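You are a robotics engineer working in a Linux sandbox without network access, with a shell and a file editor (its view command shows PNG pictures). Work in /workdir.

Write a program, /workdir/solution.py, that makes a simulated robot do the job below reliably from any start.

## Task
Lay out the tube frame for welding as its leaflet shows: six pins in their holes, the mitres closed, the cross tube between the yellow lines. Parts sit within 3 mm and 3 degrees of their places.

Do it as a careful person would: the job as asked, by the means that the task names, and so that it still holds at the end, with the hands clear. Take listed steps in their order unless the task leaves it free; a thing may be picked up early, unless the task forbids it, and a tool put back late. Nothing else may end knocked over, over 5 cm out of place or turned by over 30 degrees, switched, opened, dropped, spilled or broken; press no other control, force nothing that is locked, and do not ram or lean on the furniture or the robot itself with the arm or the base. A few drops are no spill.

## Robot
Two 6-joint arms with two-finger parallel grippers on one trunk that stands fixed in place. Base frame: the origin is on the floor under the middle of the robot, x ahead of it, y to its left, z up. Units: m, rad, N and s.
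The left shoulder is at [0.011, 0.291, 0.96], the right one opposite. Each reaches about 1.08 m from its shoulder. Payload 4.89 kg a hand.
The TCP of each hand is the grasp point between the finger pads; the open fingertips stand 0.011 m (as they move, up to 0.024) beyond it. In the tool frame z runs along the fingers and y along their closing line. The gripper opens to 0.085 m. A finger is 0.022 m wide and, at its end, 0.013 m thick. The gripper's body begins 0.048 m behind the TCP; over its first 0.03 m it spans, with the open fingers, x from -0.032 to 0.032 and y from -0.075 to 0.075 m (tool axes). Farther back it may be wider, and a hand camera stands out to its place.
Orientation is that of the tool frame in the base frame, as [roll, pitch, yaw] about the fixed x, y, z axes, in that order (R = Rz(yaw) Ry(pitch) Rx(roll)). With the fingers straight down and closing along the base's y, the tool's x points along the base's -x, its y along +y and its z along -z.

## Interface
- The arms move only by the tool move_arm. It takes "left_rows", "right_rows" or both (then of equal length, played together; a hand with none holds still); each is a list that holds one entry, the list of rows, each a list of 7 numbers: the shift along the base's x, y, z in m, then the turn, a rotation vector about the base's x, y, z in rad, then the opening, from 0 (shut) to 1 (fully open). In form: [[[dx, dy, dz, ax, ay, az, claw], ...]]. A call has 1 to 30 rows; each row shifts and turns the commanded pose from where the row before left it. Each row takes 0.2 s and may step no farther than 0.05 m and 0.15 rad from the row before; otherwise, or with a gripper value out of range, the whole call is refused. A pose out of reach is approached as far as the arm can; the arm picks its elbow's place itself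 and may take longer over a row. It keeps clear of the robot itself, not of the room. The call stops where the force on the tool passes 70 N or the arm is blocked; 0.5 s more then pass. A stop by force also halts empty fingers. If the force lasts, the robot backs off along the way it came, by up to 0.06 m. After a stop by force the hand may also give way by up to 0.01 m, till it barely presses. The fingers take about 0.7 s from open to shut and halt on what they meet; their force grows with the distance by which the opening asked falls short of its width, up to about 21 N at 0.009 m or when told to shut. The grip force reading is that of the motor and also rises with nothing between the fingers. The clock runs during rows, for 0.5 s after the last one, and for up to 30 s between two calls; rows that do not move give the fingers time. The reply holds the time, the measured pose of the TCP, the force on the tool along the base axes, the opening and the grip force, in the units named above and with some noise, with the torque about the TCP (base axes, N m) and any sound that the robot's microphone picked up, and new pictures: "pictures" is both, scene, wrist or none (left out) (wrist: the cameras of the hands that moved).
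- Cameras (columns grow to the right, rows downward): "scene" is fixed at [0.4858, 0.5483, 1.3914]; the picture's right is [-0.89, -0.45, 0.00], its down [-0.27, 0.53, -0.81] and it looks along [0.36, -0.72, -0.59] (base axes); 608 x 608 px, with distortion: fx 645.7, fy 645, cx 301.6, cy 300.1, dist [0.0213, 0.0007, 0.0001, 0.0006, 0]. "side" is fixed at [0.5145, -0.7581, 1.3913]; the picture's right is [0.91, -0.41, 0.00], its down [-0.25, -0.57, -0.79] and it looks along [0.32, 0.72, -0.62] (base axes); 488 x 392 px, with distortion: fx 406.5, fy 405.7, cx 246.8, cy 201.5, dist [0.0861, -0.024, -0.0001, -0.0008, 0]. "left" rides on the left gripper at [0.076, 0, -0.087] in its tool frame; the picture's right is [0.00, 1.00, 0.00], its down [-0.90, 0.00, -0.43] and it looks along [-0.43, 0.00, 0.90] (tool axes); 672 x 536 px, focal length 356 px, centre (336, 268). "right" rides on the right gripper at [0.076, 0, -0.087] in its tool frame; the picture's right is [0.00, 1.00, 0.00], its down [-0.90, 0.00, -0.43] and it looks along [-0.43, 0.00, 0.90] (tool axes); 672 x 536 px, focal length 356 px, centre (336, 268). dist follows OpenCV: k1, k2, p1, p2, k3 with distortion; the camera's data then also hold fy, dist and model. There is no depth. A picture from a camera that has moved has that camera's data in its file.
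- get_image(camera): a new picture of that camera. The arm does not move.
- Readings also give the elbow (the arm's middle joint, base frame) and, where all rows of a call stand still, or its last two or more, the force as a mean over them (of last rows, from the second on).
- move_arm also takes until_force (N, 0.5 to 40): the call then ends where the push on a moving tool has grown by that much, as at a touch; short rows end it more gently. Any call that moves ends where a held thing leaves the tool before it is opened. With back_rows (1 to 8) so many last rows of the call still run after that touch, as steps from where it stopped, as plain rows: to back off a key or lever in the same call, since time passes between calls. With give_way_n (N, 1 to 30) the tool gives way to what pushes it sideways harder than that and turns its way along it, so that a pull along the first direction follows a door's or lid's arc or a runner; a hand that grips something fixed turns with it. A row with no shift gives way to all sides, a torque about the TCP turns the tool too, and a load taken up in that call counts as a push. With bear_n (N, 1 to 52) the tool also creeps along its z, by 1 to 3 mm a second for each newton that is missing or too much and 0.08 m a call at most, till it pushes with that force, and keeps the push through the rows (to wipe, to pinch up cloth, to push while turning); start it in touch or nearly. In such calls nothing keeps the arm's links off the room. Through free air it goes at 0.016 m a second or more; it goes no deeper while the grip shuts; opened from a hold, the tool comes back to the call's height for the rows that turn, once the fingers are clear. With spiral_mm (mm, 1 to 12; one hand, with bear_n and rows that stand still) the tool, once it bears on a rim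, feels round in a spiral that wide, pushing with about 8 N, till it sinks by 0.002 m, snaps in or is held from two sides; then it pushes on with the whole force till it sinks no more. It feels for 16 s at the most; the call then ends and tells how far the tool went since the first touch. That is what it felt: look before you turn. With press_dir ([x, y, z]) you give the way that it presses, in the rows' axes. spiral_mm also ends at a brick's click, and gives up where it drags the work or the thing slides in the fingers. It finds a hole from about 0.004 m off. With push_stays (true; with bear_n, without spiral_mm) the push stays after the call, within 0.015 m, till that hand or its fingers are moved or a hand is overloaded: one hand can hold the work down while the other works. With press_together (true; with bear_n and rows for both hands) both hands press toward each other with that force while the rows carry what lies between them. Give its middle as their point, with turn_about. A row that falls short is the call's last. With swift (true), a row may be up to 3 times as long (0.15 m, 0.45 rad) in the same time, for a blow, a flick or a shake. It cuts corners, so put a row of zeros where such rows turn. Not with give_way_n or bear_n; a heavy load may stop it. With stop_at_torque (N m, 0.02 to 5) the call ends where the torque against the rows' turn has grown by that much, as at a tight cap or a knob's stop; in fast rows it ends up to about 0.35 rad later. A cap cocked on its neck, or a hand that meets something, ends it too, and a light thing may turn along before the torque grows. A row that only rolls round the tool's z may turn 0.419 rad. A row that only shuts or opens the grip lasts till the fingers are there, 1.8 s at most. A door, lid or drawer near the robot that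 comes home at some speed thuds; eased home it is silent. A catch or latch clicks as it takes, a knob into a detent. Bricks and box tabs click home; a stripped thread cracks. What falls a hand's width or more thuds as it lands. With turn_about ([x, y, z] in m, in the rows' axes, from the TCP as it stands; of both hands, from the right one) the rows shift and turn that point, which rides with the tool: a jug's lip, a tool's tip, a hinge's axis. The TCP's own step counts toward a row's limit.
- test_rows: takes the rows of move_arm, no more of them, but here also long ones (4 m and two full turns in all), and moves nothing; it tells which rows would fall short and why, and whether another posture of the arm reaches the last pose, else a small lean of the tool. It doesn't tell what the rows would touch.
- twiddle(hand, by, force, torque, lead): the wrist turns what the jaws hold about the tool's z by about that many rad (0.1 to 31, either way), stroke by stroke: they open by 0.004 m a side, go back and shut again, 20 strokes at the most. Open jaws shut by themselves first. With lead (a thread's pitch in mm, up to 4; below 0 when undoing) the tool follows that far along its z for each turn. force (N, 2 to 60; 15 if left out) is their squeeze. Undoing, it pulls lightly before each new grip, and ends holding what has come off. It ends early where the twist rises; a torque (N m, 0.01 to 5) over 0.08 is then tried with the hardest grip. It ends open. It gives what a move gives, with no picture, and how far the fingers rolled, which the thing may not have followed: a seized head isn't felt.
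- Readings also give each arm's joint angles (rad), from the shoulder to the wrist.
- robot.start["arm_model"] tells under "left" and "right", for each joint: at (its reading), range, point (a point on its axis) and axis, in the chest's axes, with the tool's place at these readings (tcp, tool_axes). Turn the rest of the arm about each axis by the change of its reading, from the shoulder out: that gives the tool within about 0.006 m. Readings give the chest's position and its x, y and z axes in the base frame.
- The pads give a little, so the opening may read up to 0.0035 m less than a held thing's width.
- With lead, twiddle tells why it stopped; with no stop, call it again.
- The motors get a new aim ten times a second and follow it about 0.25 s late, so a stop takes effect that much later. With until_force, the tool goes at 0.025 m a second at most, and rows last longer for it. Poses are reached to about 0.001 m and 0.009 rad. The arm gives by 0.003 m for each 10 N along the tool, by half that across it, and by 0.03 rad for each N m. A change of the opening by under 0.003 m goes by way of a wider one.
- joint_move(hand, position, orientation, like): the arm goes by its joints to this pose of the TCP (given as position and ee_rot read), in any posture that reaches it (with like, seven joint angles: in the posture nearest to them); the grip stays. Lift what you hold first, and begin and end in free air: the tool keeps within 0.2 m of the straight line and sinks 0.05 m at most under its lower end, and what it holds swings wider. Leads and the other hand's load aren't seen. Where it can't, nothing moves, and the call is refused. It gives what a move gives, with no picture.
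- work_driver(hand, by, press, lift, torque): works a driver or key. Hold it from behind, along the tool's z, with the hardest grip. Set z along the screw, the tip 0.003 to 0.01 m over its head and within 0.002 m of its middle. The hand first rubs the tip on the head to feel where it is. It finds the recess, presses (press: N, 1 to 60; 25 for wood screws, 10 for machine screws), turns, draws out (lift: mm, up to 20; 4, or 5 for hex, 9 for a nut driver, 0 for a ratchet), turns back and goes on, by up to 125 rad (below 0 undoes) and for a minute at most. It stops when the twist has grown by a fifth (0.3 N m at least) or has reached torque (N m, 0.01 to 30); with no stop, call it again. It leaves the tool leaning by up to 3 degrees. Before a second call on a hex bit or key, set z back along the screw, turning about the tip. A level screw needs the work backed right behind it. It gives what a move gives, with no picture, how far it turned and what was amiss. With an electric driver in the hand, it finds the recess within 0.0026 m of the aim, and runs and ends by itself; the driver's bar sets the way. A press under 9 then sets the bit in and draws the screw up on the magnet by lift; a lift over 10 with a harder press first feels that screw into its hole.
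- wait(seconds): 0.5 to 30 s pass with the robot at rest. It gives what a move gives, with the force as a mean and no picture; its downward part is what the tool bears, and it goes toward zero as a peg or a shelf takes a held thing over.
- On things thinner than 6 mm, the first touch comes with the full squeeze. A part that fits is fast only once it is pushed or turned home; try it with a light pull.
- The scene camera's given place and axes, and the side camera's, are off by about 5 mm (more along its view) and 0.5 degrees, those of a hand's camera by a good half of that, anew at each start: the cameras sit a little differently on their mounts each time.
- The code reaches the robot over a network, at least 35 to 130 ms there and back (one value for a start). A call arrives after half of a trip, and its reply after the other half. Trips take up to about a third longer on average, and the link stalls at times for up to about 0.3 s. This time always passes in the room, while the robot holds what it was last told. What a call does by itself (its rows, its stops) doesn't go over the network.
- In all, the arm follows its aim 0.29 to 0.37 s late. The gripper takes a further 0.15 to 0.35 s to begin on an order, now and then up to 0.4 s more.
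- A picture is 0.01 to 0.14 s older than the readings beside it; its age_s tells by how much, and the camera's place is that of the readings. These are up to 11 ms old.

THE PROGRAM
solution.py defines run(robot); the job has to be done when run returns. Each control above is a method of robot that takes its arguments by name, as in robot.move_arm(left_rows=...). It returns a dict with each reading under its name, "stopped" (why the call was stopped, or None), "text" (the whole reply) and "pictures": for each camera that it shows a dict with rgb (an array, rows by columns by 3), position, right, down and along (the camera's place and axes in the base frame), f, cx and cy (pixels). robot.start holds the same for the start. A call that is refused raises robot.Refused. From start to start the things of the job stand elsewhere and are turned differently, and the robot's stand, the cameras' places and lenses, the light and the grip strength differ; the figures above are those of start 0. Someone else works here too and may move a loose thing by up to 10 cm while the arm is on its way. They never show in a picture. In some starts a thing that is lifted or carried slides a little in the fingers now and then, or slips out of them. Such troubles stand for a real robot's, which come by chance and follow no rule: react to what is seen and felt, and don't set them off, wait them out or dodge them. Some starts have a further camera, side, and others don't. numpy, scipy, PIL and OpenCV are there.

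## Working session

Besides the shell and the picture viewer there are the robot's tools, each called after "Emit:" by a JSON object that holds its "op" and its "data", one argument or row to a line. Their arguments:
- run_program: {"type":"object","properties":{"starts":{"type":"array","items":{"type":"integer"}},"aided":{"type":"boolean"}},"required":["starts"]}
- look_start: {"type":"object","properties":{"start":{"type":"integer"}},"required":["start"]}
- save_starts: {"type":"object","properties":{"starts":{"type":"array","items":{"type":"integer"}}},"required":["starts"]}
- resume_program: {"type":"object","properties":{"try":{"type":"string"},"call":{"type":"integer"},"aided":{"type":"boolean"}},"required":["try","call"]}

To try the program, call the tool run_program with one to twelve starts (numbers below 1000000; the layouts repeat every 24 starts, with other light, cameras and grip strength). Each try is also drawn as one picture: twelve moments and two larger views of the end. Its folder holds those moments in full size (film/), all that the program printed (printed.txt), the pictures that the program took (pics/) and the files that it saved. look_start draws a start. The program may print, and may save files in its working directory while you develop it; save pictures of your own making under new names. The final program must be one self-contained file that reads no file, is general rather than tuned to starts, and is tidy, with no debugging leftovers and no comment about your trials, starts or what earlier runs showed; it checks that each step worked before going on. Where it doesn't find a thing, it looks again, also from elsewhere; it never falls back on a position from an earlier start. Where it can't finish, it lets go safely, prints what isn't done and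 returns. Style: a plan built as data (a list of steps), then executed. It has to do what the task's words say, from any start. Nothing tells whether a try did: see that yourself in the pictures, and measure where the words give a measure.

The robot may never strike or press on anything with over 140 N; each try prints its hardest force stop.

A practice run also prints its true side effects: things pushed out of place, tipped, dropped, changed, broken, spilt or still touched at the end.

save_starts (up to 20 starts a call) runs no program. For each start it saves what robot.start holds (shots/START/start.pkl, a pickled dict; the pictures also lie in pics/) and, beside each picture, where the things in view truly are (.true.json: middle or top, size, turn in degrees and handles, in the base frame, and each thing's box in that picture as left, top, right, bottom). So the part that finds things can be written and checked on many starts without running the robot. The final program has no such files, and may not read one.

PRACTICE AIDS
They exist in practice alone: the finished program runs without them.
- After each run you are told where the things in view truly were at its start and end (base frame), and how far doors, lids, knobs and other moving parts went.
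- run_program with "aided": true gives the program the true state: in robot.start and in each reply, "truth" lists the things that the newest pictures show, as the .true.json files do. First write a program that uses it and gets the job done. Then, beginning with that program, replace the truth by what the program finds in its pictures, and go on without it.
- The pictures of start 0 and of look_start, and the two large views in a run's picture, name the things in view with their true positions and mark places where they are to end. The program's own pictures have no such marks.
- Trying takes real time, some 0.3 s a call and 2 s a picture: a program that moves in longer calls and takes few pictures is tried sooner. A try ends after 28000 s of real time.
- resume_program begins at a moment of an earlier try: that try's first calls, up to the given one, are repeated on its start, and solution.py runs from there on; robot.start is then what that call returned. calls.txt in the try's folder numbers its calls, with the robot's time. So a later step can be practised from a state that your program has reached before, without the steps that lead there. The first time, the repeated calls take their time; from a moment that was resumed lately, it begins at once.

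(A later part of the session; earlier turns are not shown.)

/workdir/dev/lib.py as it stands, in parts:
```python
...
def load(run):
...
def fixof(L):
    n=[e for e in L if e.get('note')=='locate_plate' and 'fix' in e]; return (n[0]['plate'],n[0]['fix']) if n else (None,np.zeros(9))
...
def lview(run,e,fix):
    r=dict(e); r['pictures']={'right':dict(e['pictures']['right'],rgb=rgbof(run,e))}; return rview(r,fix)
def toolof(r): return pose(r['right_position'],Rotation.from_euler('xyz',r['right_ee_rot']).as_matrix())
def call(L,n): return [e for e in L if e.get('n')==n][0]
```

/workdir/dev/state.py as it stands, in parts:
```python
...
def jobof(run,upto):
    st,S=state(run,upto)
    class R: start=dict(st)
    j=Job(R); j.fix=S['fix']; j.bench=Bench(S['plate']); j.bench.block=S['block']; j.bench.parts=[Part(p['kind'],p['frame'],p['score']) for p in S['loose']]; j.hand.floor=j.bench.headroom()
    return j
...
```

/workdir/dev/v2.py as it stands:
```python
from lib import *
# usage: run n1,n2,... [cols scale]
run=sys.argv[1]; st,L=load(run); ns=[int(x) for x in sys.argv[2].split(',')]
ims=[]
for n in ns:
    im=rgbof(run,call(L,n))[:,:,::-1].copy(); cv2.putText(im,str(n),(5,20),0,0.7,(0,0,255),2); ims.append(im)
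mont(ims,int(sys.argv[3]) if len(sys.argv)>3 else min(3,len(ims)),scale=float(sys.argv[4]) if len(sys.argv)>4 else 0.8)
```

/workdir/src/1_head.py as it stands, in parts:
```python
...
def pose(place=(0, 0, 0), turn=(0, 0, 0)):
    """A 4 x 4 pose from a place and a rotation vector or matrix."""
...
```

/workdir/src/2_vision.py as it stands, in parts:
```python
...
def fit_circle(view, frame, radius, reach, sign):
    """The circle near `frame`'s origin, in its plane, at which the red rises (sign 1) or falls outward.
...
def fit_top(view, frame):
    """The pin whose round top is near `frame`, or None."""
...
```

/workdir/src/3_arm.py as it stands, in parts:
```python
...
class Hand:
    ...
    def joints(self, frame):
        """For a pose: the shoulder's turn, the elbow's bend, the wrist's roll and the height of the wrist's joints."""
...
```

Emit:
{"op": "run_program", "data": {
  "starts": [100,101,102,103,104,105,106,107,108,109,110,111]
}}

```text
start 100: the program ran to its end; ended at 503 s after 184 calls; force stops 0; side effects: none; picture: runs/018_start100/film.png
truly, at the start (base frame, m): locating pin middle [0.938, -0.154, 0.77], turned -85.0 degrees; locating pin middle [0.942, -0.208, 0.77], turned -85.0 degrees; locating pin middle [0.947, -0.262, 0.77], turned -85.0 degrees; locating pin middle [0.951, -0.315, 0.77], turned -85.0 degrees; locating pin middle [0.956, -0.369, 0.77], turned -85.0 degrees; locating pin middle [0.96, -0.423, 0.77], turned -85.0 degrees; long mitred tube middle [0.716, -0.145, 0.75], turned -174.0 degrees; short mitred tube middle [0.715, -0.204, 0.75], turned 172.0 degrees; short mitred tube middle [0.81, -0.358, 0.75], turned 22.0 degrees; long mitred tube middle [0.73, -0.437, 0.75], turned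 1.0 degrees; cross tube middle [0.679, -0.268, 0.75], turned 4.0 degrees; new roll middle [0.766, 0.405, 0.758], turned -90.0 degrees
truly, at the end (base frame, m): locating pin middle [0.686, 0.16, 0.786], turned -66.0 degrees; locating pin middle [0.686, 0.01, 0.786], turned -65.0 degrees; locating pin middle [0.736, -0.04, 0.786], turned -66.0 degrees; locating pin middle [0.836, 0.21, 0.786], turned -56.0 degrees; locating pin middle [0.956, -0.369, 0.77], turned -85.0 degrees; locating pin middle [0.96, -0.423, 0.77], turned -85.0 degrees; long mitred tube middle [0.716, -0.145, 0.75], turned -174.0 degrees; short mitred tube middle [0.715, -0.204, 0.75], turned 172.0 degrees; short mitred tube middle [0.81, -0.358, 0.75], turned 22.0 degrees; long mitred tube middle [0.73, -0.437, 0.75], turned 1.0 degrees; cross tube middle [0.679, -0.268, 0.75], turned 4.0 degrees; new roll middle [0.766, 0.405, 0.758], turned -90.0 degrees; new roll middle [0.846, 0.405, 0.758], turned -90.0 degrees; roll board middle [0.801, 0.405, 0.75], turned -90.0 degrees; leaflet middle [1.121, 0.056, 0.873], turned -92.0 degrees
Looking again, because the part does not go in.
Giving up, because a step keeps going wrong.
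Not done: pin at A4, pin at B5, pin at E5, long at row 5, long at row 1, short at column A, short at column F, cross at yellow lines

start 101: the program ran to its end; ended at 604 s after 219 calls; force stops 0; side effects: none; picture: runs/018_start101/film.png
truly, at the start (base frame, m): locating pin middle [0.958, -0.104, 0.77], turned -92.0 degrees; locating pin middle [0.955, -0.158, 0.77], turned -92.0 degrees; locating pin middle [0.953, -0.212, 0.77], turned -92.0 degrees; locating pin middle [0.951, -0.266, 0.77], turned -92.0 degrees; locating pin middle [0.949, -0.32, 0.77], turned -92.0 degrees; locating pin middle [0.946, -0.374, 0.77], turned -92.0 degrees; long mitred tube middle [0.751, -0.151, 0.75], turned -173.0 degrees; short mitred tube middle [0.78, -0.215, 0.75], turned 179.0 degrees; short mitred tube middle [0.799, -0.316, 0.75], turned 4.0 degrees; long mitred tube middle [0.72, -0.399, 0.75], turned 8.0 degrees; cross tube middle [0.752, -0.272, 0.75], turned -1.0 degrees
truly, at the end (base frame, m): locating pin middle [0.686, 0.16, 0.786], turned -72.0 degrees; locating pin middle [0.686, 0.01, 0.786], turned -105.0 degrees; locating pin middle [0.736, -0.04, 0.786], turned -72.0 degrees; locating pin middle [0.836, 0.21, 0.786], turned -62.0 degrees; locating pin middle [0.886, 0.16, 0.786], turned -72.0 degrees; locating pin middle [0.988, 0.071, 0.753], turned -69.0 degrees; long mitred tube middle [0.751, -0.151, 0.75], turned -173.0 degrees; short mitred tube middle [0.78, -0.215, 0.75], turned 179.0 degrees; short mitred tube middle [0.799, -0.316, 0.75], turned 4.0 degrees; long mitred tube middle [0.72, -0.399, 0.75], turned 8.0 degrees; cross tube middle [0.752, -0.272, 0.75], turned -1.0 degrees; leaflet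 middle [1.125, -0.105, 0.873], turned -99.0 degrees; black pin block middle [0.952, -0.239, 0.753], turned -92.0 degrees
Looking again, because the part does not go in.
Giving up, because a step keeps going wrong.
Not done: pin at E5, long at row 5, long at row 1, short at column A, short at column F, cross at yellow lines

start 102: the program ran to its end; ended at 653 s after 292 calls; force stops 0; side effects: none; picture: runs/018_start102/film.png
truly, at the start (base frame, m): locating pin middle [0.973, -0.079, 0.77], turned -101.0 degrees; locating pin middle [0.962, -0.132, 0.77], turned -101.0 degrees; locating pin middle [0.951, -0.185, 0.77], turned -101.0 degrees; locating pin middle [0.941, -0.238, 0.77], turned -101.0 degrees; locating pin middle [0.93, -0.291, 0.77], turned -101.0 degrees; locating pin middle [0.92, -0.344, 0.77], turned -101.0 degrees; long mitred tube middle [0.757, -0.129, 0.75], turned -174.0 degrees; short mitred tube middle [0.739, -0.192, 0.75], turned 172.0 degrees; short mitred tube middle [0.764, -0.326, 0.75], turned -1.0 degrees; long mitred tube middle [0.72, -0.372, 0.75], turned -2.0 degrees; cross tube middle [0.781, -0.251, 0.75], turned 8.0 degrees; black pin block middle [0.946, -0.212, 0.753], turned -101.0 degrees
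truly, at the end (base frame, m): locating pin middle [0.686, 0.16, 0.786], turned -81.0 degrees; locating pin middle [0.686, 0.01, 0.786], turned -81.0 degrees; locating pin middle [0.736, -0.04, 0.786], turned -92.0 degrees; locating pin middle [0.836, 0.21, 0.786], turned -71.0 degrees; locating pin middle [0.886, 0.16, 0.786], turned -82.0 degrees; locating pin middle [0.886, 0.01, 0.786], turned -80.0 degrees; long mitred tube middle [0.863, 0.085, 0.792], turned 90.0 degrees; short mitred tube middle [0.787, 0.186, 0.792], turned 180.0 degrees; short mitred tube middle [0.786, -0.015, 0.792], turned 0.0 degrees; long mitred tube middle [0.709, 0.085, 0.792], turned -90.0 degrees; cross tube middle [0.786, 0.086, 0.792], turned 180.0 degrees; black pin block middle [0.946, -0.212, 0.753], turned -101.0 degrees; leaflet middle [1.122, 0.056, 0.873], turned -89.0 degrees; new roll middle [0.766, 0.405, 0.758], turned -90.0 degrees; roll board middle [0.801, 0.405, 0.75], turned -90.0 degrees; new roll middle [0.846, 0.405, 0.758], turned -90.0 degrees
Looking again, because the part slipped out of the fingers.
The frame is laid out.

start 103: the program ran to its end; ended at 603 s after 279 calls; force stops 0; side effects: none; picture: runs/018_start103/film.png
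truly, at the start (base frame, m): locating pin middle [0.94, -0.175, 0.77], turned -92.0 degrees; locating pin middle [0.938, -0.229, 0.77], turned -92.0 degrees; locating pin middle [0.936, -0.283, 0.77], turned -92.0 degrees; locating pin middle [0.934, -0.337, 0.77], turned -92.0 degrees; locating pin middle [0.931, -0.391, 0.77], turned -92.0 degrees; locating pin middle [0.929, -0.445, 0.77], turned -92.0 degrees; long mitred tube middle [0.748, -0.169, 0.75], turned 168.0 degrees; short mitred tube middle [0.775, -0.242, 0.75], turned 178.0 degrees; short mitred tube middle [0.724, -0.363, 0.75], turned 3.0 degrees; long mitred tube middle [0.773, -0.433, 0.75], turned -6.0 degrees; cross tube middle [0.76, -0.299, 0.75], turned -13.0 degrees
truly, at the end (base frame, m): locating pin middle [0.686, 0.11, 0.786], turned -72.0 degrees; locating pin middle [0.686, -0.04, 0.786], turned -72.0 degrees; locating pin middle [0.736, -0.09, 0.786], turned -82.0 degrees; locating pin middle [0.836, 0.16, 0.786], turned -32.0 degrees; locating pin middle [0.886, 0.11, 0.786], turned -23.0 degrees; locating pin middle [0.886, -0.04, 0.786], turned -63.0 degrees; long mitred tube middle [0.863, 0.035, 0.792], turned 90.0 degrees; short mitred tube middle [0.786, 0.136, 0.792], turned 180.0 degrees; short mitred tube middle [0.787, -0.065, 0.792], turned 0.0 degrees; long mitred tube middle [0.709, 0.034, 0.792], turned -90.0 degrees; cross tube middle [0.786, 0.035, 0.792], turned 0.0 degrees; black pin block middle [0.935, -0.31, 0.753], turned -92.0 degrees; leaflet middle [1.13, 0.007, 0.873], turned -92.0 degrees; new roll middle [0.766, 0.355, 0.758], turned -90.0 degrees; roll board middle [0.801, 0.355, 0.75], turned -90.0 degrees; new roll middle [0.846, 0.355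, 0.758], turned -90.0 degrees
The frame is laid out.

start 104: the program ran to its end; ended at 611 s after 273 calls; force stops 0; side effects: none; picture: runs/018_start104/film.png
truly, at the start (base frame, m): locating pin middle [0.97, -0.141, 0.77], turned -98.0 degrees; locating pin middle [0.962, -0.194, 0.77], turned -98.0 degrees; locating pin middle [0.954, -0.248, 0.77], turned -98.0 degrees; locating pin middle [0.947, -0.301, 0.77], turned -98.0 degrees; locating pin middle [0.939, -0.355, 0.77], turned -98.0 degrees; locating pin middle [0.932, -0.408, 0.77], turned -98.0 degrees; long mitred tube middle [0.77, -0.167, 0.75], turned -178.0 degrees; short mitred tube middle [0.774, -0.12, 0.75], turned 175.0 degrees; short mitred tube middle [0.786, -0.346, 0.75], turned 168.0 degrees; long mitred tube middle [0.72, -0.427, 0.75], turned 6.0 degrees; cross tube middle [0.786, -0.238, 0.75], turned 20.0 degrees
truly, at the end (base frame, m): locating pin middle [0.686, 0.16, 0.786], turned -78.0 degrees; locating pin middle [0.686, 0.01, 0.786], turned -78.0 degrees; locating pin middle [0.736, -0.04, 0.786], turned -78.0 degrees; locating pin middle [0.836, 0.21, 0.786], turned -68.0 degrees; locating pin middle [0.886, 0.16, 0.786], turned -68.0 degrees; locating pin middle [0.886, 0.01, 0.786], turned -68.0 degrees; long mitred tube middle [0.863, 0.085, 0.792], turned 90.0 degrees; short mitred tube middle [0.785, 0.185, 0.792], turned -180.0 degrees; short mitred tube middle [0.786, -0.015, 0.792], turned 0.0 degrees; long mitred tube middle [0.709, 0.085, 0.792], turned -90.0 degrees; cross tube middle [0.787, 0.085, 0.792], turned -180.0 degrees; new roll middle [0.766, 0.405, 0.758], turned -90.0 degrees; roll board middle [0.801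, 0.405, 0.75], turned -90.0 degrees; new roll middle [0.846, 0.405, 0.758], turned -90.0 degrees; black pin block middle [0.951, -0.275, 0.753], turned -98.0 degrees
The frame is laid out.

start 105: the program ran to its end; ended at 611 s after 269 calls; force stops 0; side effects: none; picture: runs/018_start105/film.png
truly, at the start (base frame, m): locating pin middle [0.96, -0.117, 0.77], turned -102.0 degrees; locating pin middle [0.949, -0.17, 0.77], turned -102.0 degrees; locating pin middle [0.938, -0.223, 0.77], turned -102.0 degrees; locating pin middle [0.927, -0.275, 0.77], turned -102.0 degrees; locating pin middle [0.917, -0.328, 0.77], turned -102.0 degrees; locating pin middle [0.906, -0.381, 0.77], turned -102.0 degrees; long mitred tube middle [0.72, -0.101, 0.75], turned -178.0 degrees; short mitred tube middle [0.711, -0.194, 0.75], turned 160.0 degrees; short mitred tube middle [0.774, -0.325, 0.75], turned -12.0 degrees; long mitred tube middle [0.735, -0.399, 0.75], turned -10.0 degrees; cross tube middle [0.768, -0.26, 0.75], turned -2.0 degrees; black pin block middle [0.933, -0.249, 0.753], turned -102.0 degrees
truly, at the end (base frame, m): locating pin middle [0.686, 0.16, 0.786], turned -81.0 degrees; locating pin middle [0.686, 0.01, 0.786], turned -82.0 degrees; locating pin middle [0.736, -0.04, 0.786], turned -82.0 degrees; locating pin middle [0.836, 0.21, 0.786], turned -71.0 degrees; locating pin middle [0.886, 0.16, 0.786], turned -72.0 degrees; locating pin middle [0.886, 0.01, 0.786], turned -71.0 degrees; long mitred tube middle [0.863, 0.085, 0.792], turned 90.0 degrees; short mitred tube middle [0.787, 0.185, 0.792], turned -180.0 degrees; short mitred tube middle [0.786, -0.015, 0.792], turned 0.0 degrees; long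 mitred tube middle [0.709, 0.085, 0.792], turned -90.0 degrees; cross tube middle [0.786, 0.085, 0.792], turned -180.0 degrees; black pin block middle [0.933, -0.249, 0.753], turned -102.0 degrees; new roll middle [0.766, 0.405, 0.758], turned -90.0 degrees; leaflet middle [1.145, 0.02, 0.873], turned -92.0 degrees; roll board middle [0.801, 0.405, 0.75], turned -90.0 degrees; new roll middle [0.846, 0.405, 0.758], turned -90.0 degrees
The frame is laid out.

start 106: the program ran to its end; ended at 581 s after 274 calls; force stops 0; side effects: none; picture: runs/018_start106/film.png
truly, at the start (base frame, m): locating pin middle [0.939, -0.156, 0.77], turned -87.0 degrees; locating pin middle [0.941, -0.21, 0.77], turned -87.0 degrees; locating pin middle [0.944, -0.264, 0.77], turned -87.0 degrees; locating pin middle [0.946, -0.318, 0.77], turned -87.0 degrees; locating pin middle [0.949, -0.372, 0.77], turned -87.0 degrees; locating pin middle [0.951, -0.426, 0.77], turned -87.0 degrees; long mitred tube middle [0.74, -0.171, 0.75], turned -178.0 degrees; short mitred tube middle [0.753, -0.223, 0.75], turned -179.0 degrees; short mitred tube middle [0.732, -0.336, 0.75], turned -1.0 degrees; long mitred tube middle [0.767, -0.4, 0.75], turned 10.0 degrees; cross tube middle [0.794, -0.289, 0.75], turned 9.0 degrees
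truly, at the end (base frame, m): locating pin middle [0.686, 0.16, 0.786], turned -58.0 degrees; locating pin middle [0.686, 0.01, 0.786], turned -68.0 degrees; locating pin middle [0.736, -0.04, 0.786], turned -69.0 degrees; locating pin middle [0.836, 0.21, 0.786], turned -58.0 degrees; locating pin middle [0.886, 0.16, 0.786], turned -17.0 degrees; locating pin middle [0.886, 0.01, 0.786], turned -57.0 degrees; long mitred tube middle [0.863, 0.085, 0.792], turned 90.0 degrees; short mitred tube middle [0.786, 0.185, 0.792], turned 180.0 degrees; short mitred tube middle [0.786, -0.015, 0.792], turned 0.0 degrees; long mitred tube middle [0.709, 0.085, 0.792], turned -90.0 degrees; cross tube middle [0.786, 0.086, 0.792], turned -180.0 degrees; leaflet middle [1.11, -0.011, 0.873], turned -96.0 degrees; new roll middle [0.766, 0.405, 0.758], turned -90.0 degrees; roll board middle [0.801, 0.405, 0.75], turned -90.0 degrees; new roll middle [0.846, 0.405, 0.758], turned -90.0 degrees
The frame is laid out.

start 107: the program ran to its end; ended at 628 s after 274 calls; force stops 0; side effects: none; picture: runs/018_start107/film.png
truly, at the start (base frame, m): locating pin middle [0.934, -0.205, 0.77], turned -96.0 degrees; locating pin middle [0.928, -0.258, 0.77], turned -96.0 degrees; locating pin middle [0.922, -0.312, 0.77], turned -96.0 degrees; locating pin middle [0.916, -0.366, 0.77], turned -96.0 degrees; locating pin middle [0.911, -0.42, 0.77], turned -96.0 degrees; locating pin middle [0.905, -0.473, 0.77], turned -96.0 degrees; long mitred tube middle [0.748, -0.189, 0.75], turned 173.0 degrees; short mitred tube middle [0.752, -0.263, 0.75], turned -167.0 degrees; short mitred tube middle [0.716, -0.378, 0.75], turned -3.0 degrees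; long mitred tube middle [0.733, -0.453, 0.75], turned 12.0 degrees; cross tube middle [0.759, -0.319, 0.75], turned 1.0 degrees; new roll middle [0.766, 0.355, 0.758], turned -90.0 degrees
truly, at the end (base frame, m): locating pin middle [0.686, 0.11, 0.786], turned -65.0 degrees; locating pin middle [0.686, -0.04, 0.786], turned -76.0 degrees; locating pin middle [0.736, -0.09, 0.786], turned -86.0 degrees; locating pin middle [0.836, 0.16, 0.786], turned -35.0 degrees; locating pin middle [0.886, 0.11, 0.786], turned -25.0 degrees; locating pin middle [0.886, -0.04, 0.786], turned -66.0 degrees; long mitred tube middle [0.863, 0.035, 0.792], turned 90.0 degrees; short mitred tube middle [0.786, 0.136, 0.792], turned 180.0 degrees; short mitred tube middle [0.787, -0.065, 0.792], turned 0.0 degrees; long mitred tube middle [0.709, 0.035, 0.792], turned -90.0 degrees; cross tube middle [0.786, 0.035, 0.792], turned 0.0 degrees; new roll middle [0.766, 0.355, 0.758], turned -90.0 degrees; black pin block middle [0.919, -0.339, 0.753], turned -96.0 degrees; roll board middle [0.801, 0.355, 0.75], turned -90.0 degrees; leaflet middle [1.131, -0.129, 0.873], turned -96.0 degrees; new roll middle [0.846, 0.355, 0.758], turned -90.0 degrees
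The frame is laid out.

start 108: the program ran to its end; ended at 592 s after 278 calls; force stops 0; side effects: none; picture: runs/018_start108/film.png
truly, at the start (base frame, m): locating pin middle [0.971, -0.104, 0.77], turned -101.0 degrees; locating pin middle [0.961, -0.157, 0.77], turned -101.0 degrees; locating pin middle [0.95, -0.21, 0.77], turned -101.0 degrees; locating pin middle [0.94, -0.263, 0.77], turned -101.0 degrees; locating pin middle [0.93, -0.316, 0.77], turned -101.0 degrees; locating pin middle [0.919, -0.369, 0.77], turned -101.0 degrees; long mitred tube middle [0.723, -0.256, 0.75], turned 173.0 degrees; short mitred tube middle [0.747, -0.325, 0.75], turned -173.0 degrees; short mitred tube middle [0.786, -0.44, 0.75], turned 1.0 degrees; long mitred tube middle [0.792, -0.51, 0.75], turned -14.0 degrees; cross tube middle [0.716, -0.392, 0.75], turned 5.0 degrees; new roll middle [0.766, 0.305, 0.758], turned -90.0 degrees; roll board middle [0.801, 0.305, 0.75], turned -90.0 degrees
truly, at the end (base frame, m): locating pin middle [0.686, 0.06, 0.786], turned -81.0 degrees; locating pin middle [0.686, -0.09, 0.786], turned -91.0 degrees; locating pin middle [0.736, -0.14, 0.786], turned -93.0 degrees; locating pin middle [0.836, 0.11, 0.786], turned -81.0 degrees; locating pin middle [0.886, 0.06, 0.786], turned -85.0 degrees; locating pin middle [0.886, -0.09, 0.786], turned -81.0 degrees; long mitred tube middle [0.863, -0.015, 0.792], turned 90.0 degrees; short mitred tube middle [0.787, 0.085, 0.792], turned 180.0 degrees; short mitred tube middle [0.786, -0.116, 0.792], turned 0.0 degrees; long mitred tube middle [0.709, -0.015, 0.792], turned -90.0 degrees; cross tube middle [0.786, -0.016, 0.792], turned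 0.0 degrees; black pin block middle [0.945, -0.237, 0.753], turned -101.0 degrees; leaflet middle [1.127, -0.075, 0.873], turned -93.0 degrees; new roll middle [0.766, 0.305, 0.758], turned -90.0 degrees; roll board middle [0.801, 0.305, 0.75], turned -90.0 degrees; new roll middle [0.846, 0.305, 0.758], turned -90.0 degrees
The frame is laid out.

start 109: the program ran to its end; ended at 598 s after 264 calls; force stops 0; side effects: none; picture: runs/018_start109/film.png
truly, at the start (base frame, m): locating pin middle [0.936, -0.125, 0.77], turned -89.0 degrees; locating pin middle [0.938, -0.179, 0.77], turned -89.0 degrees; locating pin middle [0.939, -0.233, 0.77], turned -89.0 degrees; locating pin middle [0.941, -0.287, 0.77], turned -89.0 degrees; locating pin middle [0.942, -0.341, 0.77], turned -89.0 degrees; locating pin middle [0.943, -0.395, 0.77], turned -89.0 degrees; long mitred tube middle [0.746, -0.125, 0.75], turned -170.0 degrees; short mitred tube middle [0.772, -0.197, 0.75], turned -176.0 degrees; short mitred tube middle [0.751, -0.323, 0.75], turned -9.0 degrees; long mitred tube middle [0.778, -0.386, 0.75], turned -5.0 degrees; cross tube middle [0.735, -0.266, 0.75], turned -5.0 degrees
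truly, at the end (base frame, m): locating pin middle [0.686, 0.16, 0.786], turned -68.0 degrees; locating pin middle [0.686, 0.01, 0.786], turned -69.0 degrees; locating pin middle [0.736, -0.04, 0.786], turned -68.0 degrees; locating pin middle [0.836, 0.21, 0.786], turned -58.0 degrees; locating pin middle [0.886, 0.16, 0.786], turned -19.0 degrees; locating pin middle [0.886, 0.01, 0.786], turned -59.0 degrees; long mitred tube middle [0.863, 0.085, 0.792], turned 90.0 degrees; short mitred tube middle [0.786, 0.185, 0.792], turned 180.0 degrees; short mitred tube middle [0.786, -0.015, 0.792], turned 0.0 degrees; long mitred tube middle [0.71, 0.085, 0.792], turned -90.0 degrees; cross tube middle [0.786, 0.085, 0.792], turned 180.0 degrees; leaflet middle [1.087, -0.138, 0.873], turned -88.0 degrees; black pin block middle [0.94, -0.26, 0.753], turned -89.0 degrees; new roll middle [0.766, 0.405, 0.758], turned -90.0 degrees; roll board middle [0.801, 0.405, 0.75], turned -90.0 degrees; new roll middle [0.846, 0.405, 0.758], turned -90.0 degrees
The frame is laid out.

start 110: the program ran to its end; ended at 575 s after 271 calls; force stops 0; side effects: none; picture: runs/018_start110/film.png
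truly, at the start (base frame, m): locating pin middle [0.954, -0.113, 0.77], turned -97.0 degrees; locating pin middle [0.948, -0.166, 0.77], turned -97.0 degrees; locating pin middle [0.942, -0.22, 0.77], turned -97.0 degrees; locating pin middle [0.935, -0.274, 0.77], turned -97.0 degrees; locating pin middle [0.929, -0.327, 0.77], turned -97.0 degrees; locating pin middle [0.923, -0.381, 0.77], turned -97.0 degrees; long mitred tube middle [0.727, -0.138, 0.75], turned 7.0 degrees; short mitred tube middle [0.691, -0.214, 0.75], turned -174.0 degrees; short mitred tube middle [0.708, -0.326, 0.75], turned 9.0 degrees; long mitred tube middle [0.733, -0.428, 0.75], turned 5.0 degrees; cross tube middle [0.785, -0.265, 0.75], turned 6.0 degrees; black pin block middle [0.938, -0.247, 0.753], turned -97.0 degrees
truly, at the end (base frame, m): locating pin middle [0.686, 0.16, 0.786], turned -77.0 degrees; locating pin middle [0.686, 0.01, 0.786], turned -77.0 degrees; locating pin middle [0.736, -0.04, 0.786], turned -76.0 degrees; locating pin middle [0.836, 0.21, 0.786], turned -66.0 degrees; locating pin middle [0.886, 0.16, 0.786], turned -27.0 degrees; locating pin middle [0.886, 0.01, 0.786], turned -66.0 degrees; long mitred tube middle [0.863, 0.085, 0.792], turned 90.0 degrees; short mitred tube middle [0.786, 0.185, 0.792], turned -180.0 degrees; short mitred tube middle [0.786, -0.015, 0.792], turned 0.0 degrees; long mitred tube middle [0.709, 0.085, 0.792], turned -90.0 degrees; cross tube middle [0.786, 0.085, 0.792], turned -180.0 degrees; black pin block middle [0.938, -0.247, 0.753], turned -97.0 degrees; new roll middle [0.766, 0.405, 0.758], turned -90.0 degrees; roll board middle [0.801, 0.405, 0.75], turned -90.0 degrees; new roll middle [0.846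, 0.405, 0.758], turned -90.0 degrees
The frame is laid out.

start 111: the program ran to its end; ended at 651 s after 285 calls; force stops 0; side effects: none; picture: runs/018_start111/film.png
truly, at the start (base frame, m): locating pin middle [0.974, -0.13, 0.77], turned -100.0 degrees; locating pin middle [0.965, -0.184, 0.77], turned -100.0 degrees; locating pin middle [0.955, -0.237, 0.77], turned -100.0 degrees; locating pin middle [0.946, -0.29, 0.77], turned -100.0 degrees; locating pin middle [0.937, -0.343, 0.77], turned -100.0 degrees; locating pin middle [0.928, -0.396, 0.77], turned -100.0 degrees; long mitred tube middle [0.724, -0.12, 0.75], turned -174.0 degrees; short mitred tube middle [0.762, -0.208, 0.75], turned -14.0 degrees; short mitred tube middle [0.715, -0.333, 0.75], turned -1.0 degrees; long mitred tube middle [0.747, -0.388, 0.75], turned -2.0 degrees; cross tube middle [0.808, -0.285, 0.75], turned 4.0 degrees
truly, at the end (base frame, m): locating pin middle [0.686, 0.16, 0.786], turned -80.0 degrees; locating pin middle [0.686, 0.01, 0.786], turned -80.0 degrees; locating pin middle [0.736, -0.04, 0.786], turned -80.0 degrees; locating pin middle [0.836, 0.21, 0.786], turned -70.0 degrees; locating pin middle [0.886, 0.16, 0.786], turned -70.0 degrees; locating pin middle [0.886, 0.01, 0.786], turned -70.0 degrees; long mitred tube middle [0.863, 0.086, 0.792], turned 90.0 degrees; short mitred tube middle [0.786, 0.186, 0.792], turned 180.0 degrees; short mitred tube middle [0.786, -0.015, 0.792], turned 0.0 degrees; long mitred tube middle [0.709, 0.085, 0.792], turned -90.0 degrees; cross tube middle [0.786, 0.085, 0.792], turned 180.0 degrees; new roll middle [0.766, 0.405, 0.758], turned -90.0 degrees; black pin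 block middle [0.951, -0.263, 0.753], turned -100.0 degrees; leaflet middle [1.14, 0.074, 0.873], turned -97.0 degrees; roll board middle [0.801, 0.405, 0.75], turned -90.0 degrees; new roll middle [0.846, 0.405, 0.758], turned -90.0 degrees
Looking again, because the part is no longer where it was.
The frame is laid out.
```

```bash
cd /workdir/dev; python3 log.py 018_start100 50 184 notes | cut -c1-230 | head -30; python3 log.py 018_start100 58 90 | cut -c1-200
```

```text
60   # lay pin F2 -> None 
85   # lay pin A4 -> Failed('the part does not go in') 
94   # update 4s n=11 gone:  new: pin[843.4 209.8 795.9]h0.0/t0.0(1.00)
102   # update 0s n=11 gone:  new: 
102   # drag  -> None 
102   # lay pin A4 -> None 
110   # update 0s n=11 gone:  new: 
110   # drag  -> None 
110   # lay pin A4 -> None 
118   # update 0s n=11 gone:  new: 
118   # drag  -> None 
118   # lay pin A4 -> None 
126   # update 0s n=11 gone:  new: 
126   # drag  -> None 
126   # lay pin A4 -> None 
134   # update 0s n=11 gone:  new: 
134   # drag  -> None 
134   # lay pin A4 -> None 
142   # update 0s n=11 gone:  new: 
142   # drag  -> None 
142   # lay pin A4 -> None 
150   # update 0s n=11 gone:  new: 
150   # drag  -> None 
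150   # lay pin A4 -> None 
158   # update 0s n=11 gone:  new: 
158   # drag  -> None 
158   # lay pin A4 -> None 
166   # update 0s n=11 gone:  new: 
166   # drag  -> None 
166   # lay pin A4 -> None 
58 165s release/set_jaws [735.3 -39.8 812.3] y190 l35 F[0.2 -0.1 -0.1] o37.8
59 166s put/release [735.3 -38.7 846.6] y190 l35 F[-0.2 -0.0 0.4] o37.8
60 168s release/travel [735.9 -39.8 875.8] y190 l35 F[-0.2 0.0 0.1] o37.8 PIC
60   # refit  -> pin[736.2 -40.3 811.9]h0.0/t0.0(1.00) 
60   # lay pin F2 -> None 
61 171s pick/travel [948.2 -314.5 876.3] y170 l35 F[0.9 -0.7 0.1] o37.8 PIC
61   # refit  -> pin[951.3 -316.2 795.9]h0.0/t0.0(1.00) 
62 174s lay/pick [953.2 -316.2 830.6] y170 l35 F[0.2 -0.0 -0.6] o37.8 PIC
62   # refit  -> pin[951.2 -315.8 795.9]h0.0/t0.0(1.00) 
63 177s lay/pick [950.9 -316.7 803.2] y170 l35 F[-0.1 -0.2 -0.0] o37.8
64 178s pick/steer [950.4 -315.9 797.1] y170 l35 F[-0.1 -0.3 -0.0] o37.8
65 180s pick/set_jaws [950.4 -315.9 797.2] y170 l35 F[0.0 -0.3 0.3] o25.8 PIC
66 182s pick/steer [950.2 -315.8 809.2] y170 l35 F[-0.4 -0.3 0.3] o25.8
67 184s pick/steer [950.7 -315.9 822.2] y170 l35 F[-0.1 0.5 -1.7] o25.8
67   # pick  -> pin[-0.2 -0.0 1.5]h-0.0/t144.8(1.00) 
68 190s carry/travel [834.0 209.8 879.3] y200 l35 F[0.1 0.7 -1.2] o25.8 PIC
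68   # check_hold  -> pin[-0.2 -0.0 1.5]h-0.0/t144.8(1.00) 
69 192s put/travel [835.2 210.1 877.3] y200 l35 F[0.4 -0.3 -1.5] o25.8
70 194s put/seat_pin [835.2 210.0 840.0] y200 l35 F[0.8 0.2 -1.7] o25.8
71 196s put/seat_pin [835.6 210.2 825.2] y200 l35 F[1.0 0.9 1.0] o25.8 STOP touch
72 197s put/seat_pin [835.6 210.1 825.2] y200 l35 F[-0.2 0.8 1.0] o25.8 STOP touch
73 199s put/seat_pin [835.3 210.1 825.0] y200 l36 F[-1.3 -1.0 0.6] o25.8 STOP touch
74 201s carry/travel [835.2 211.3 877.2] y200 l35 F[0.2 0.1 -1.6] o25.8 PIC
74   # check_hold  -> pin[-0.2 -0.0 1.5]h-0.0/t144.8(1.00) 
75 202s put/travel [835.4 209.5 878.4] y200 l35 F[-0.1 0.1 -1.5] o25.8
76 205s put/seat_pin [835.5 209.4 843.5] y200 l35 F[2.4 1.7 2.9] o25.8 STOP touch
77 224s put/seat_pin [837.2 208.3 824.5] y201 l36 F[-0.9 -0.8 5.8] o25.8
78 225s put/seat_pin [837.5 208.5 824.0] y201 l36 F[-3.9 0.6 -0.7] o25.8 STOP touch
79 227s put/seat_pin [837.0 208.3 824.1] y202 l36 F[-0.6 0.2 0.3] o25.8 STOP touch
80 228s carry/travel [836.3 210.8 877.9] y200 l35 F[0.2 -0.0 -1.6] o25.8 PIC
80   # check_hold  -> pin[-0.2 -0.0 1.5]h-0.0/t144.8(1.00) 
81 230s put/travel [834.4 209.8 878.4] y200 l35 F[0.0 0.2 -1.7] o25.8
82 233s put/seat_pin [834.8 208.8 845.4] y200 l35 F[0.7 0.7 0.1] o25.8 STOP touch
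83 239s put/seat_pin [836.4 210.1 823.6] y200 l36 F[0.1 0.4 4.9] o25.0 STOP stopped in row 3 (right hand): it sank and bears again, or is held fro
84 240s put/seat_pin [836.3 210.0 823.6] y200 l37 F[-0.2 0.1 1.3] o25.0 STOP touch
85 242s put/seat_pin [836.3 210.1 823.5] y200 l37 F[-2.2 -0.5 2.3] o25.0 STOP touch
85   # lay pin A4 -> Failed('the part does not go in') 
86 253s complete/let_go [836.2 210.0 823.5] y200 l37 F[0.0 -0.3 0.2] o25.0 STOP touch
87 255s release/set_jaws [836.2 210.0 823.5] y200 l37 F[0.2 -0.2 -0.1] o38.6
88 256s let_go/release [836.8 210.6 858.3] y200 l36 F[0.1 -0.2 0.2] o38.6
89 258s release/travel [837.0 210.5 875.2] y200 l36 F[-0.1 -0.0 0.2] o38.6 PIC
90 259s complete/let_go [838.1 210.8 905.9] y200 l36 F[0.0 0.2 0.1] o38.6
```

```bash
cd /workdir/dev; python3 log.py 018_start101 75 219 notes | cut -c1-200 | head -16; python3 log.py 018_start101 92 122 | cut -c1-160; python3 v2.py 018_start100 65,68,74,80 4 0.6
```

```text
86   # lay pin B5 -> None 
111   # lay pin E5 -> Failed('the part does not go in') 
120   # update 4s n=11 gone: short[779.4 -214.8 750.2]h179.6/t0.0(0.77) new: short[781.0 -214.9 750.2]h179.7/t0.0(0.78) pin[961.6 61.4 753.2]h-158.4/t90.0(0.94)
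129   # update 0s n=11 gone:  new: 
129   # drag  -> None 
129   # lay pin E5 -> None 
137   # update 0s n=11 gone:  new: 
137   # drag  -> None 
137   # lay pin E5 -> None 
146   # update 0s n=11 gone:  new: 
146   # drag  -> None 
146   # lay pin E5 -> None 
155   # update 1s n=11 gone:  new: 
155   # drag  -> None 
155   # lay pin E5 -> None 
164   # update 0s n=11 gone:  new: 
92 251s pick/set_jaws [945.0 -374.0 797.4] y160 l47 F[0.1 0.3 0.3] o25.7 PIC
93 253s pick/steer [944.6 -373.2 809.5] y160 l47 F[-0.2 0.5 -1.3] o25.7
94 255s pick/steer [945.3 -374.5 822.9] y160 l47 F[0.1 0.1 -1.2] o25.7
94   # pick  -> pin[0.3 -0.0 -0.4]h0.0/t144.5(0.94) 
95 260s carry/travel [885.9 9.9 875.9] y190 l35 F[-0.3 0.5 -1.8] o25.7 PIC
95   # check_hold  -> pin[0.7 0.1 -0.1]h0.0/t144.5(0.96) 
96 261s put/travel [886.2 9.6 876.8] y190 l35 F[-0.0 -0.2 -1.3] o25.7
97 264s put/seat_pin [885.2 9.6 838.4] y190 l36 F[0.0 0.3 -1.7] o25.7
98 265s put/seat_pin [886.0 10.1 834.8] y190 l36 F[1.1 -0.4 0.4] o25.7 STOP touch
99 282s put/seat_pin [882.1 14.8 835.3] y189 l36 F[1.7 0.8 6.4] o25.7
100 284s carry/travel [885.9 10.6 873.3] y190 l35 F[0.2 -0.4 -1.5] o25.7 PIC
100   # check_hold  -> pin[0.6 0.1 -0.2]h0.0/t144.5(0.96) 
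101 286s put/travel [885.2 10.3 876.2] y190 l35 F[-0.0 0.0 -1.2] o25.7
102 288s put/seat_pin [885.8 10.3 838.3] y190 l35 F[-0.3 0.3 -1.5] o25.7
103 290s put/seat_pin [886.4 10.2 834.7] y190 l36 F[0.2 0.0 1.6] o25.7 STOP touch
104 307s put/seat_pin [882.4 14.8 835.2] y189 l36 F[1.5 0.6 6.5] o25.7
105 309s carry/travel [886.5 11.5 871.7] y190 l35 F[-0.0 -0.2 -1.6] o25.7 PIC
105   # check_hold  -> pin[0.6 0.1 -0.2]h0.0/t144.5(0.96) 
106 310s put/travel [884.8 9.6 877.3] y190 l35 F[-0.1 0.1 -1.5] o25.7
107 313s put/seat_pin [885.8 9.1 840.3] y190 l35 F[-0.2 0.4 -1.7] o25.7
108 315s seat_pin/settle [884.2 11.5 840.3] y190 l35 F[-0.1 -0.2 -1.8] o25.7
109 316s seat_pin/settle [886.0 9.7 839.4] y190 l36 F[0.2 -0.3 -1.6] o25.7
110 318s put/seat_pin [886.8 10.3 834.6] y190 l36 F[1.3 0.7 0.9] o25.7 STOP touch
111 335s put/seat_pin [888.4 8.3 834.3] y189 l36 F[1.5 1.4 6.4] o25.7
111   # lay pin E5 -> Failed('the part does not go in') 
112 344s complete/let_go [888.3 8.2 834.3] y189 l36 F[1.1 3.7 0.7] o25.7 STOP touch
113 346s release/set_jaws [887.3 7.2 834.2] y189 l36 F[0.3 0.4 0.2] o38.6
114 347s let_go/release [886.2 6.5 870.5] y189 l36 F[-0.3 -0.4 -0.0] o38.6
115 349s release/travel [887.0 6.8 875.6] y189 l36 F[0.1 0.0 0.1] o38.6 PIC
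116 350s complete/let_go [886.6 7.6 904.8] y189 l36 F[-0.3 -0.2 0.6] o38.6
117 352s let_go/travel [886.6 7.6 904.7] y189 l36 F[0.2 0.1 0.1] o38.6
118 354s look/travel [803.9 68.4 955.0] y162 l26 F[-0.6 -0.6 0.0] o85.1 PIC
119 356s look/travel [746.8 21.6 947.0] y160 l39 F[-0.3 -0.3 0.3] o85.1 PIC
120 358s look/travel [827.9 -38.8 968.2] y155 l7 F[-0.0 0.1 -0.0] o85.1 PIC
120   # update 4s n=11 gone: short[779.4 -214.8 750.2]h179.6/t0.0(0.77) new: short[781.0 -214.9 750.2]h179.7/t0.0(0.78) pin[961.6 61.4 753.2]h-158.4/t90.0(0.94)
120   # pick  -> None 
120   # pick  -> None 
121 366s drag/travel [966.6 65.7 878.1] y190 l48 F[0.6 0.1 0.5] o0.1
122 370s lay/drag [966.0 64.0 802.9] y190 l48 F[0.4 0.0 0.0] o0.1
```

View /workdir/dev/a.png

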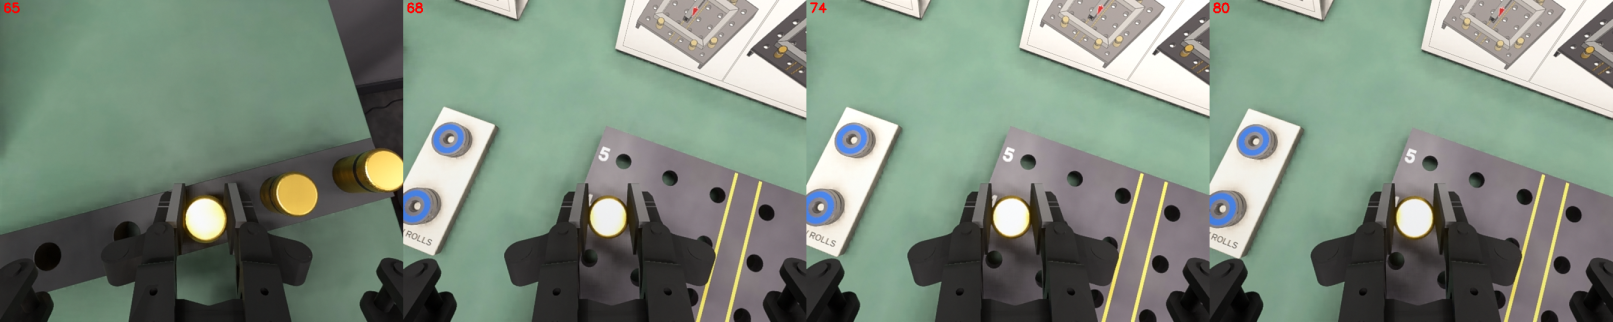

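```bash
cd /workdir/dev; python3 log.py 018_start101 0 30 notes | cut -c1-400;  python3 log.py 018_start101 86 92 | cut -c1-160; python3 v2.py 018_start101 10,11,12,87,88,95 3 0.7
```

```text
9   # locate_plate  -> None [785.9 85.0 782.2]h0.10
12   # update 66s n=11 gone:  new: pin1.00 pin1.00 pin1.00 pin1.00 pin1.00 pin0.84 long0.83 cross0.82 short0.81 short0.77 long0.76
27   # lay pin B1 -> None 
86 237s release/travel [885.7 161.1 876.5] y190 l35 F[0.2 -0.1 0.2] o38.6 PIC
86   # refit  -> pin[886.1 160.3 812.2]h0.0/t0.0(1.00) 
86   # lay pin B5 -> None 
87 241s pick/travel [942.0 -369.8 877.5] y152 l47 F[0.1 -0.7 0.1] o38.6 PIC
87   # refit  -> pin[945.4 -373.5 797.9]h153.9/t11.4(0.96) 
88 244s lay/pick [946.3 -373.3 832.5] y159 l46 F[-0.1 0.2 0.2] o38.6 PIC
88   # refit  -> pin[945.2 -373.0 797.9]h155.2/t11.4(0.94) 
89 246s lay/pick [945.9 -372.5 805.5] y160 l46 F[-0.1 -0.4 -0.0] o38.6
90 248s pick/steer [946.1 -373.7 801.5] y160 l46 F[-0.1 0.3 0.1] o38.6
91 249s pick/steer [945.0 -374.1 797.2] y160 l47 F[-0.0 0.3 0.0] o38.6
92 251s pick/set_jaws [945.0 -374.0 797.4] y160 l47 F[0.1 0.3 0.3] o25.7 PIC
```

View /workdir/dev/a.png

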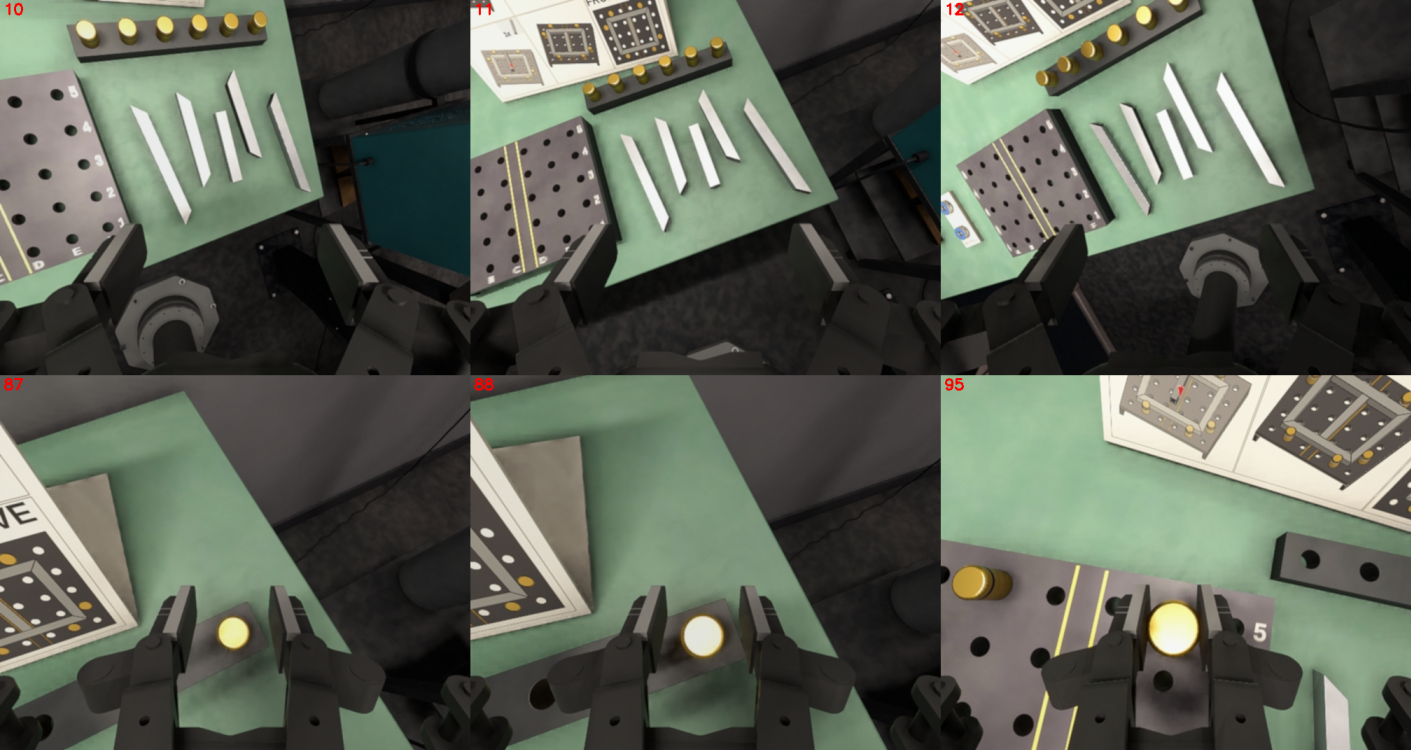

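```bash
cd /workdir/dev; python3 log.py 018_start101 121 127 | cut -c1-160; python3 - <<'EOF'
from lib import *
import glob
for run in sorted(glob.glob('/workdir/runs/018_*')):
    run=run.split('/')[-1]; st,L=load(run); plate,fix=fixof(L)
    ups=[e for e in L if e.get('note')=='update']; 
    print(run,[round(u['took']) for u in ups],len(ups[0]['loose']),ups[0]['block'] is not None)
run='018_start101'; st,L=load(run); plate,fix=fixof(L)
vs=[lview(run,call(L,n),fix) for n in (10,11,12)]
for y,x in ((-0.374,0.946),(-0.32,0.949),(-0.104,0.958)):
  for v in vs:
    f=pose((x,y,0.796)); r=fit_circle(v,f,0.012,0.006,-1); r2=r and fit_circle(v,pose(r[0]),0.012,0.003,-1); p=fit_top(v,f)
    print(y,r2 and (np.round((r2[0]-f[:3,3])*1000,1),round(r2[1]*1000,1),round(r2[2],2)),p is not None)
EOF
```

```text
121 366s drag/travel [966.6 65.7 878.1] y190 l48 F[0.6 0.1 0.5] o0.1
122 370s lay/drag [966.0 64.0 802.9] y190 l48 F[0.4 0.0 0.0] o0.1
123 372s drag/steer [964.7 64.8 793.9] y190 l48 F[-0.2 0.0 0.1] o0.1
124 373s drag/steer [964.9 64.8 789.5] y190 l48 F[1.0 -0.7 0.4] o0.1 STOP touch
125 375s lay/drag [964.3 58.2 797.4] y190 l50 F[-0.5 0.9 0.5] o0.1 STOP stopped in row 8 (right hand): the arm was blocked (forearm on somethi
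126 376s lay/drag [963.0 58.1 827.2] y190 l50 F[-0.1 0.2 0.3] o0.1
127 379s look/travel [845.7 104.5 946.8] y161 l35 F[-0.5 -0.1 -0.1] o85.3 PIC
018_start100 [50, 4, 0, 0, 0, 0, 0, 0, 0, 0, 0, 0, 0] 11 True
018_start101 [66, 4, 0, 0, 0, 1, 0, 0, 0, 0, 0, 0, 0] 11 False
018_start102 [59, 3, 0] 11 True
018_start103 [21, 0] 11 True
018_start104 [48, 0] 11 True
018_start105 [61, 0] 11 True
018_start106 [39, 0] 11 True
018_start107 [54, 0] 11 True
018_start108 [45, 0] 11 True
018_start109 [18, 1] 11 True
018_start110 [69, 1] 11 True
018_start111 [65, 1, 0] 11 True
-0.374 (array([-1.4,  1.6,  0. ]), np.float64(11.7), np.float64(0.81)) True
-0.374 (array([-2.3,  1.1,  0. ]), np.float64(11.9), np.float64(0.56)) True
-0.374 None False
-0.32 (array([-1.8,  1.2,  0. ]), np.float64(12.0), np.float64(0.92)) True
-0.32 (array([-2.9,  1. ,  0. ]), np.float64(11.5), np.float64(0.53)) True
-0.32 (array([-1.4, -0.4,  0. ]), np.float64(11.8), np.float64(0.75)) True
-0.104 (array([-1.5,  0.3,  0. ]), np.float64(11.6), np.float64(0.94)) True
-0.104 (array([-2.4, -0.4,  0. ]), np.float64(11.8), np.float64(0.44)) False
-0.104 (array([-2.1, -2.8,  0. ]), np.float64(11.0), np.float64(0.69)) True
```

```bash
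cd /workdir/dev; python3 - <<'EOF'
from state import *
run='018_start101'; st,L=load(run); j=jobof(run,121)
for n in (124,125,133,142):
    e=call(L,n); T=toolof(e); print(n,e['stopped'],np.round(j.hand.joints(T),3),j.hand.floor,e['right_elbow'],e['right_joint angles'])
h=j.hand; print(h.shoulder,h.upper_arm,h.forearm,h.wrist_offset,h.wrist_link,h.hand_length)
m=st['arm_model']['right']
print(np.round(m['point'],3),np.round(m['axis'],2),m['tcp'])
import glob
mn=[]
for r in sorted(glob.glob('/workdir/runs/01[3-8]_*')):
    r=r.split('/')[-1]; st,L=load(r)
    hs=[(j.hand.joints(toolof(e))[3],e['n']) for e in L if 'right_position' in e]
    bl=[(e['n'],e['stopped'][:90]) for e in L if e.get('stopped') and 'blocked' in e['stopped']]
    print(r,np.round(min(hs),3),bl[:2])
EOF
```

```text
124 stopped in row 2 (right hand): the force on the tool changed by as much as was asked; the commanded pose now lies on the row's line, as far along as the tool got [ 0.4    0.577 -2.985  0.878] 0.826232798718894 [0.4438, -0.2476, 1.0317] [0.4, 1.4, 0.0, 0.576, 2.8, 1.738, -2.985]
125 stopped in row 8 (right hand): the arm was blocked (forearm on something outside); the commanded pose is now the measured one [ 0.394  0.629 -2.991  0.879] 0.826232798718894 [0.4421, -0.2522, 1.0448] [0.393, 1.375, 0.0, 0.627, 2.855, 1.733, -2.99]
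133 None [ 0.4    0.568 -2.993  0.878] 0.826232798718894 [0.4441, -0.2494, 1.0319] [0.4, 1.405, 0.0, 0.567, 2.798, 1.74, -2.991]
142 stopped in row 10 (right hand): the arm was blocked (forearm on something outside); the commanded pose is now the measured one [ 0.39   0.642 -2.997  0.878] 0.826232798718894 [0.443, -0.2541, 1.0451] [0.389, 1.368, 0.0, 0.641, 2.861, 1.733, -2.997]
[ 0.06   -0.4201  0.96  ] 0.42501781111740455 0.39200369653537215 0.13403595 0.10002313000000004 0.24210024
[[ 0.06  -0.42   0.   ]
 [ 0.112 -0.292  0.   ]
 [ 0.112 -0.292  0.   ]
 [ 0.092 -0.426  0.424]
 [ 0.448 -0.568  0.342]
 [ 0.496 -0.451  0.342]
 [ 0.588 -0.488  0.242]] [[ 0.    0.    1.  ]
 [ 0.37  0.93  0.  ]
 [ 0.    0.    0.  ]
 [ 0.37  0.93  0.  ]
 [-0.37 -0.93  0.  ]
 [-0.93  0.37 -0.  ]
 [ 0.    0.   -1.  ]] [0.5884, -0.4878, 0.0998]
013_start3 [ 0.935 67.   ] []
013_start5 [ 0.936 99.   ] []
013_start7 [  0.936 100.   ] []
014_start10 [ 0.938 36.   ] []
014_start5 [  0.802 155.   ] [(238, 'stopped in row 6 (right hand): the arm was blocked (forearm on something outside); the com'), (239, 'stopped in row 2 (right hand): the arm was blocked (forearm on something outside); the com')]
014_start8 [  0.879 133.   ] []
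014_start9 [ 0.938 50.   ] [(113, 'stopped in row 6 (right hand): the arm was blocked (forearm on something outside); the com'), (114, 'stopped in row 2 (right hand): the arm was blocked (forearm on something outside); the com')]
015_start9 [  0.893 123.   ] []
016_start9 [ 0.878 62.   ] []
017_start10 [ 0.86 67.  ] []
018_start100 [ 0.937 51.   ] []
018_start101 [  0.878 168.   ] [(125, 'stopped in row 8 (right hand): the arm was blocked (forearm on something outside); the com'), (142, 'stopped in row 10 (right hand): the arm was blocked (forearm on something outside); the co')]
018_start102 [ 0.94 64.  ] []
018_start103 [ 0.937 51.   ] []
018_start104 [ 0.936 66.   ] []
018_start105 [ 0.939 48.   ] []
018_start106 [ 0.936 34.   ] []
018_start107 [ 0.936 34.   ] []
018_start108 [ 0.938 52.   ] []
018_start109 [ 0.937 63.   ] []
018_start110 [ 0.937 66.   ] []
018_start111 [ 0.937 67.   ] []
```

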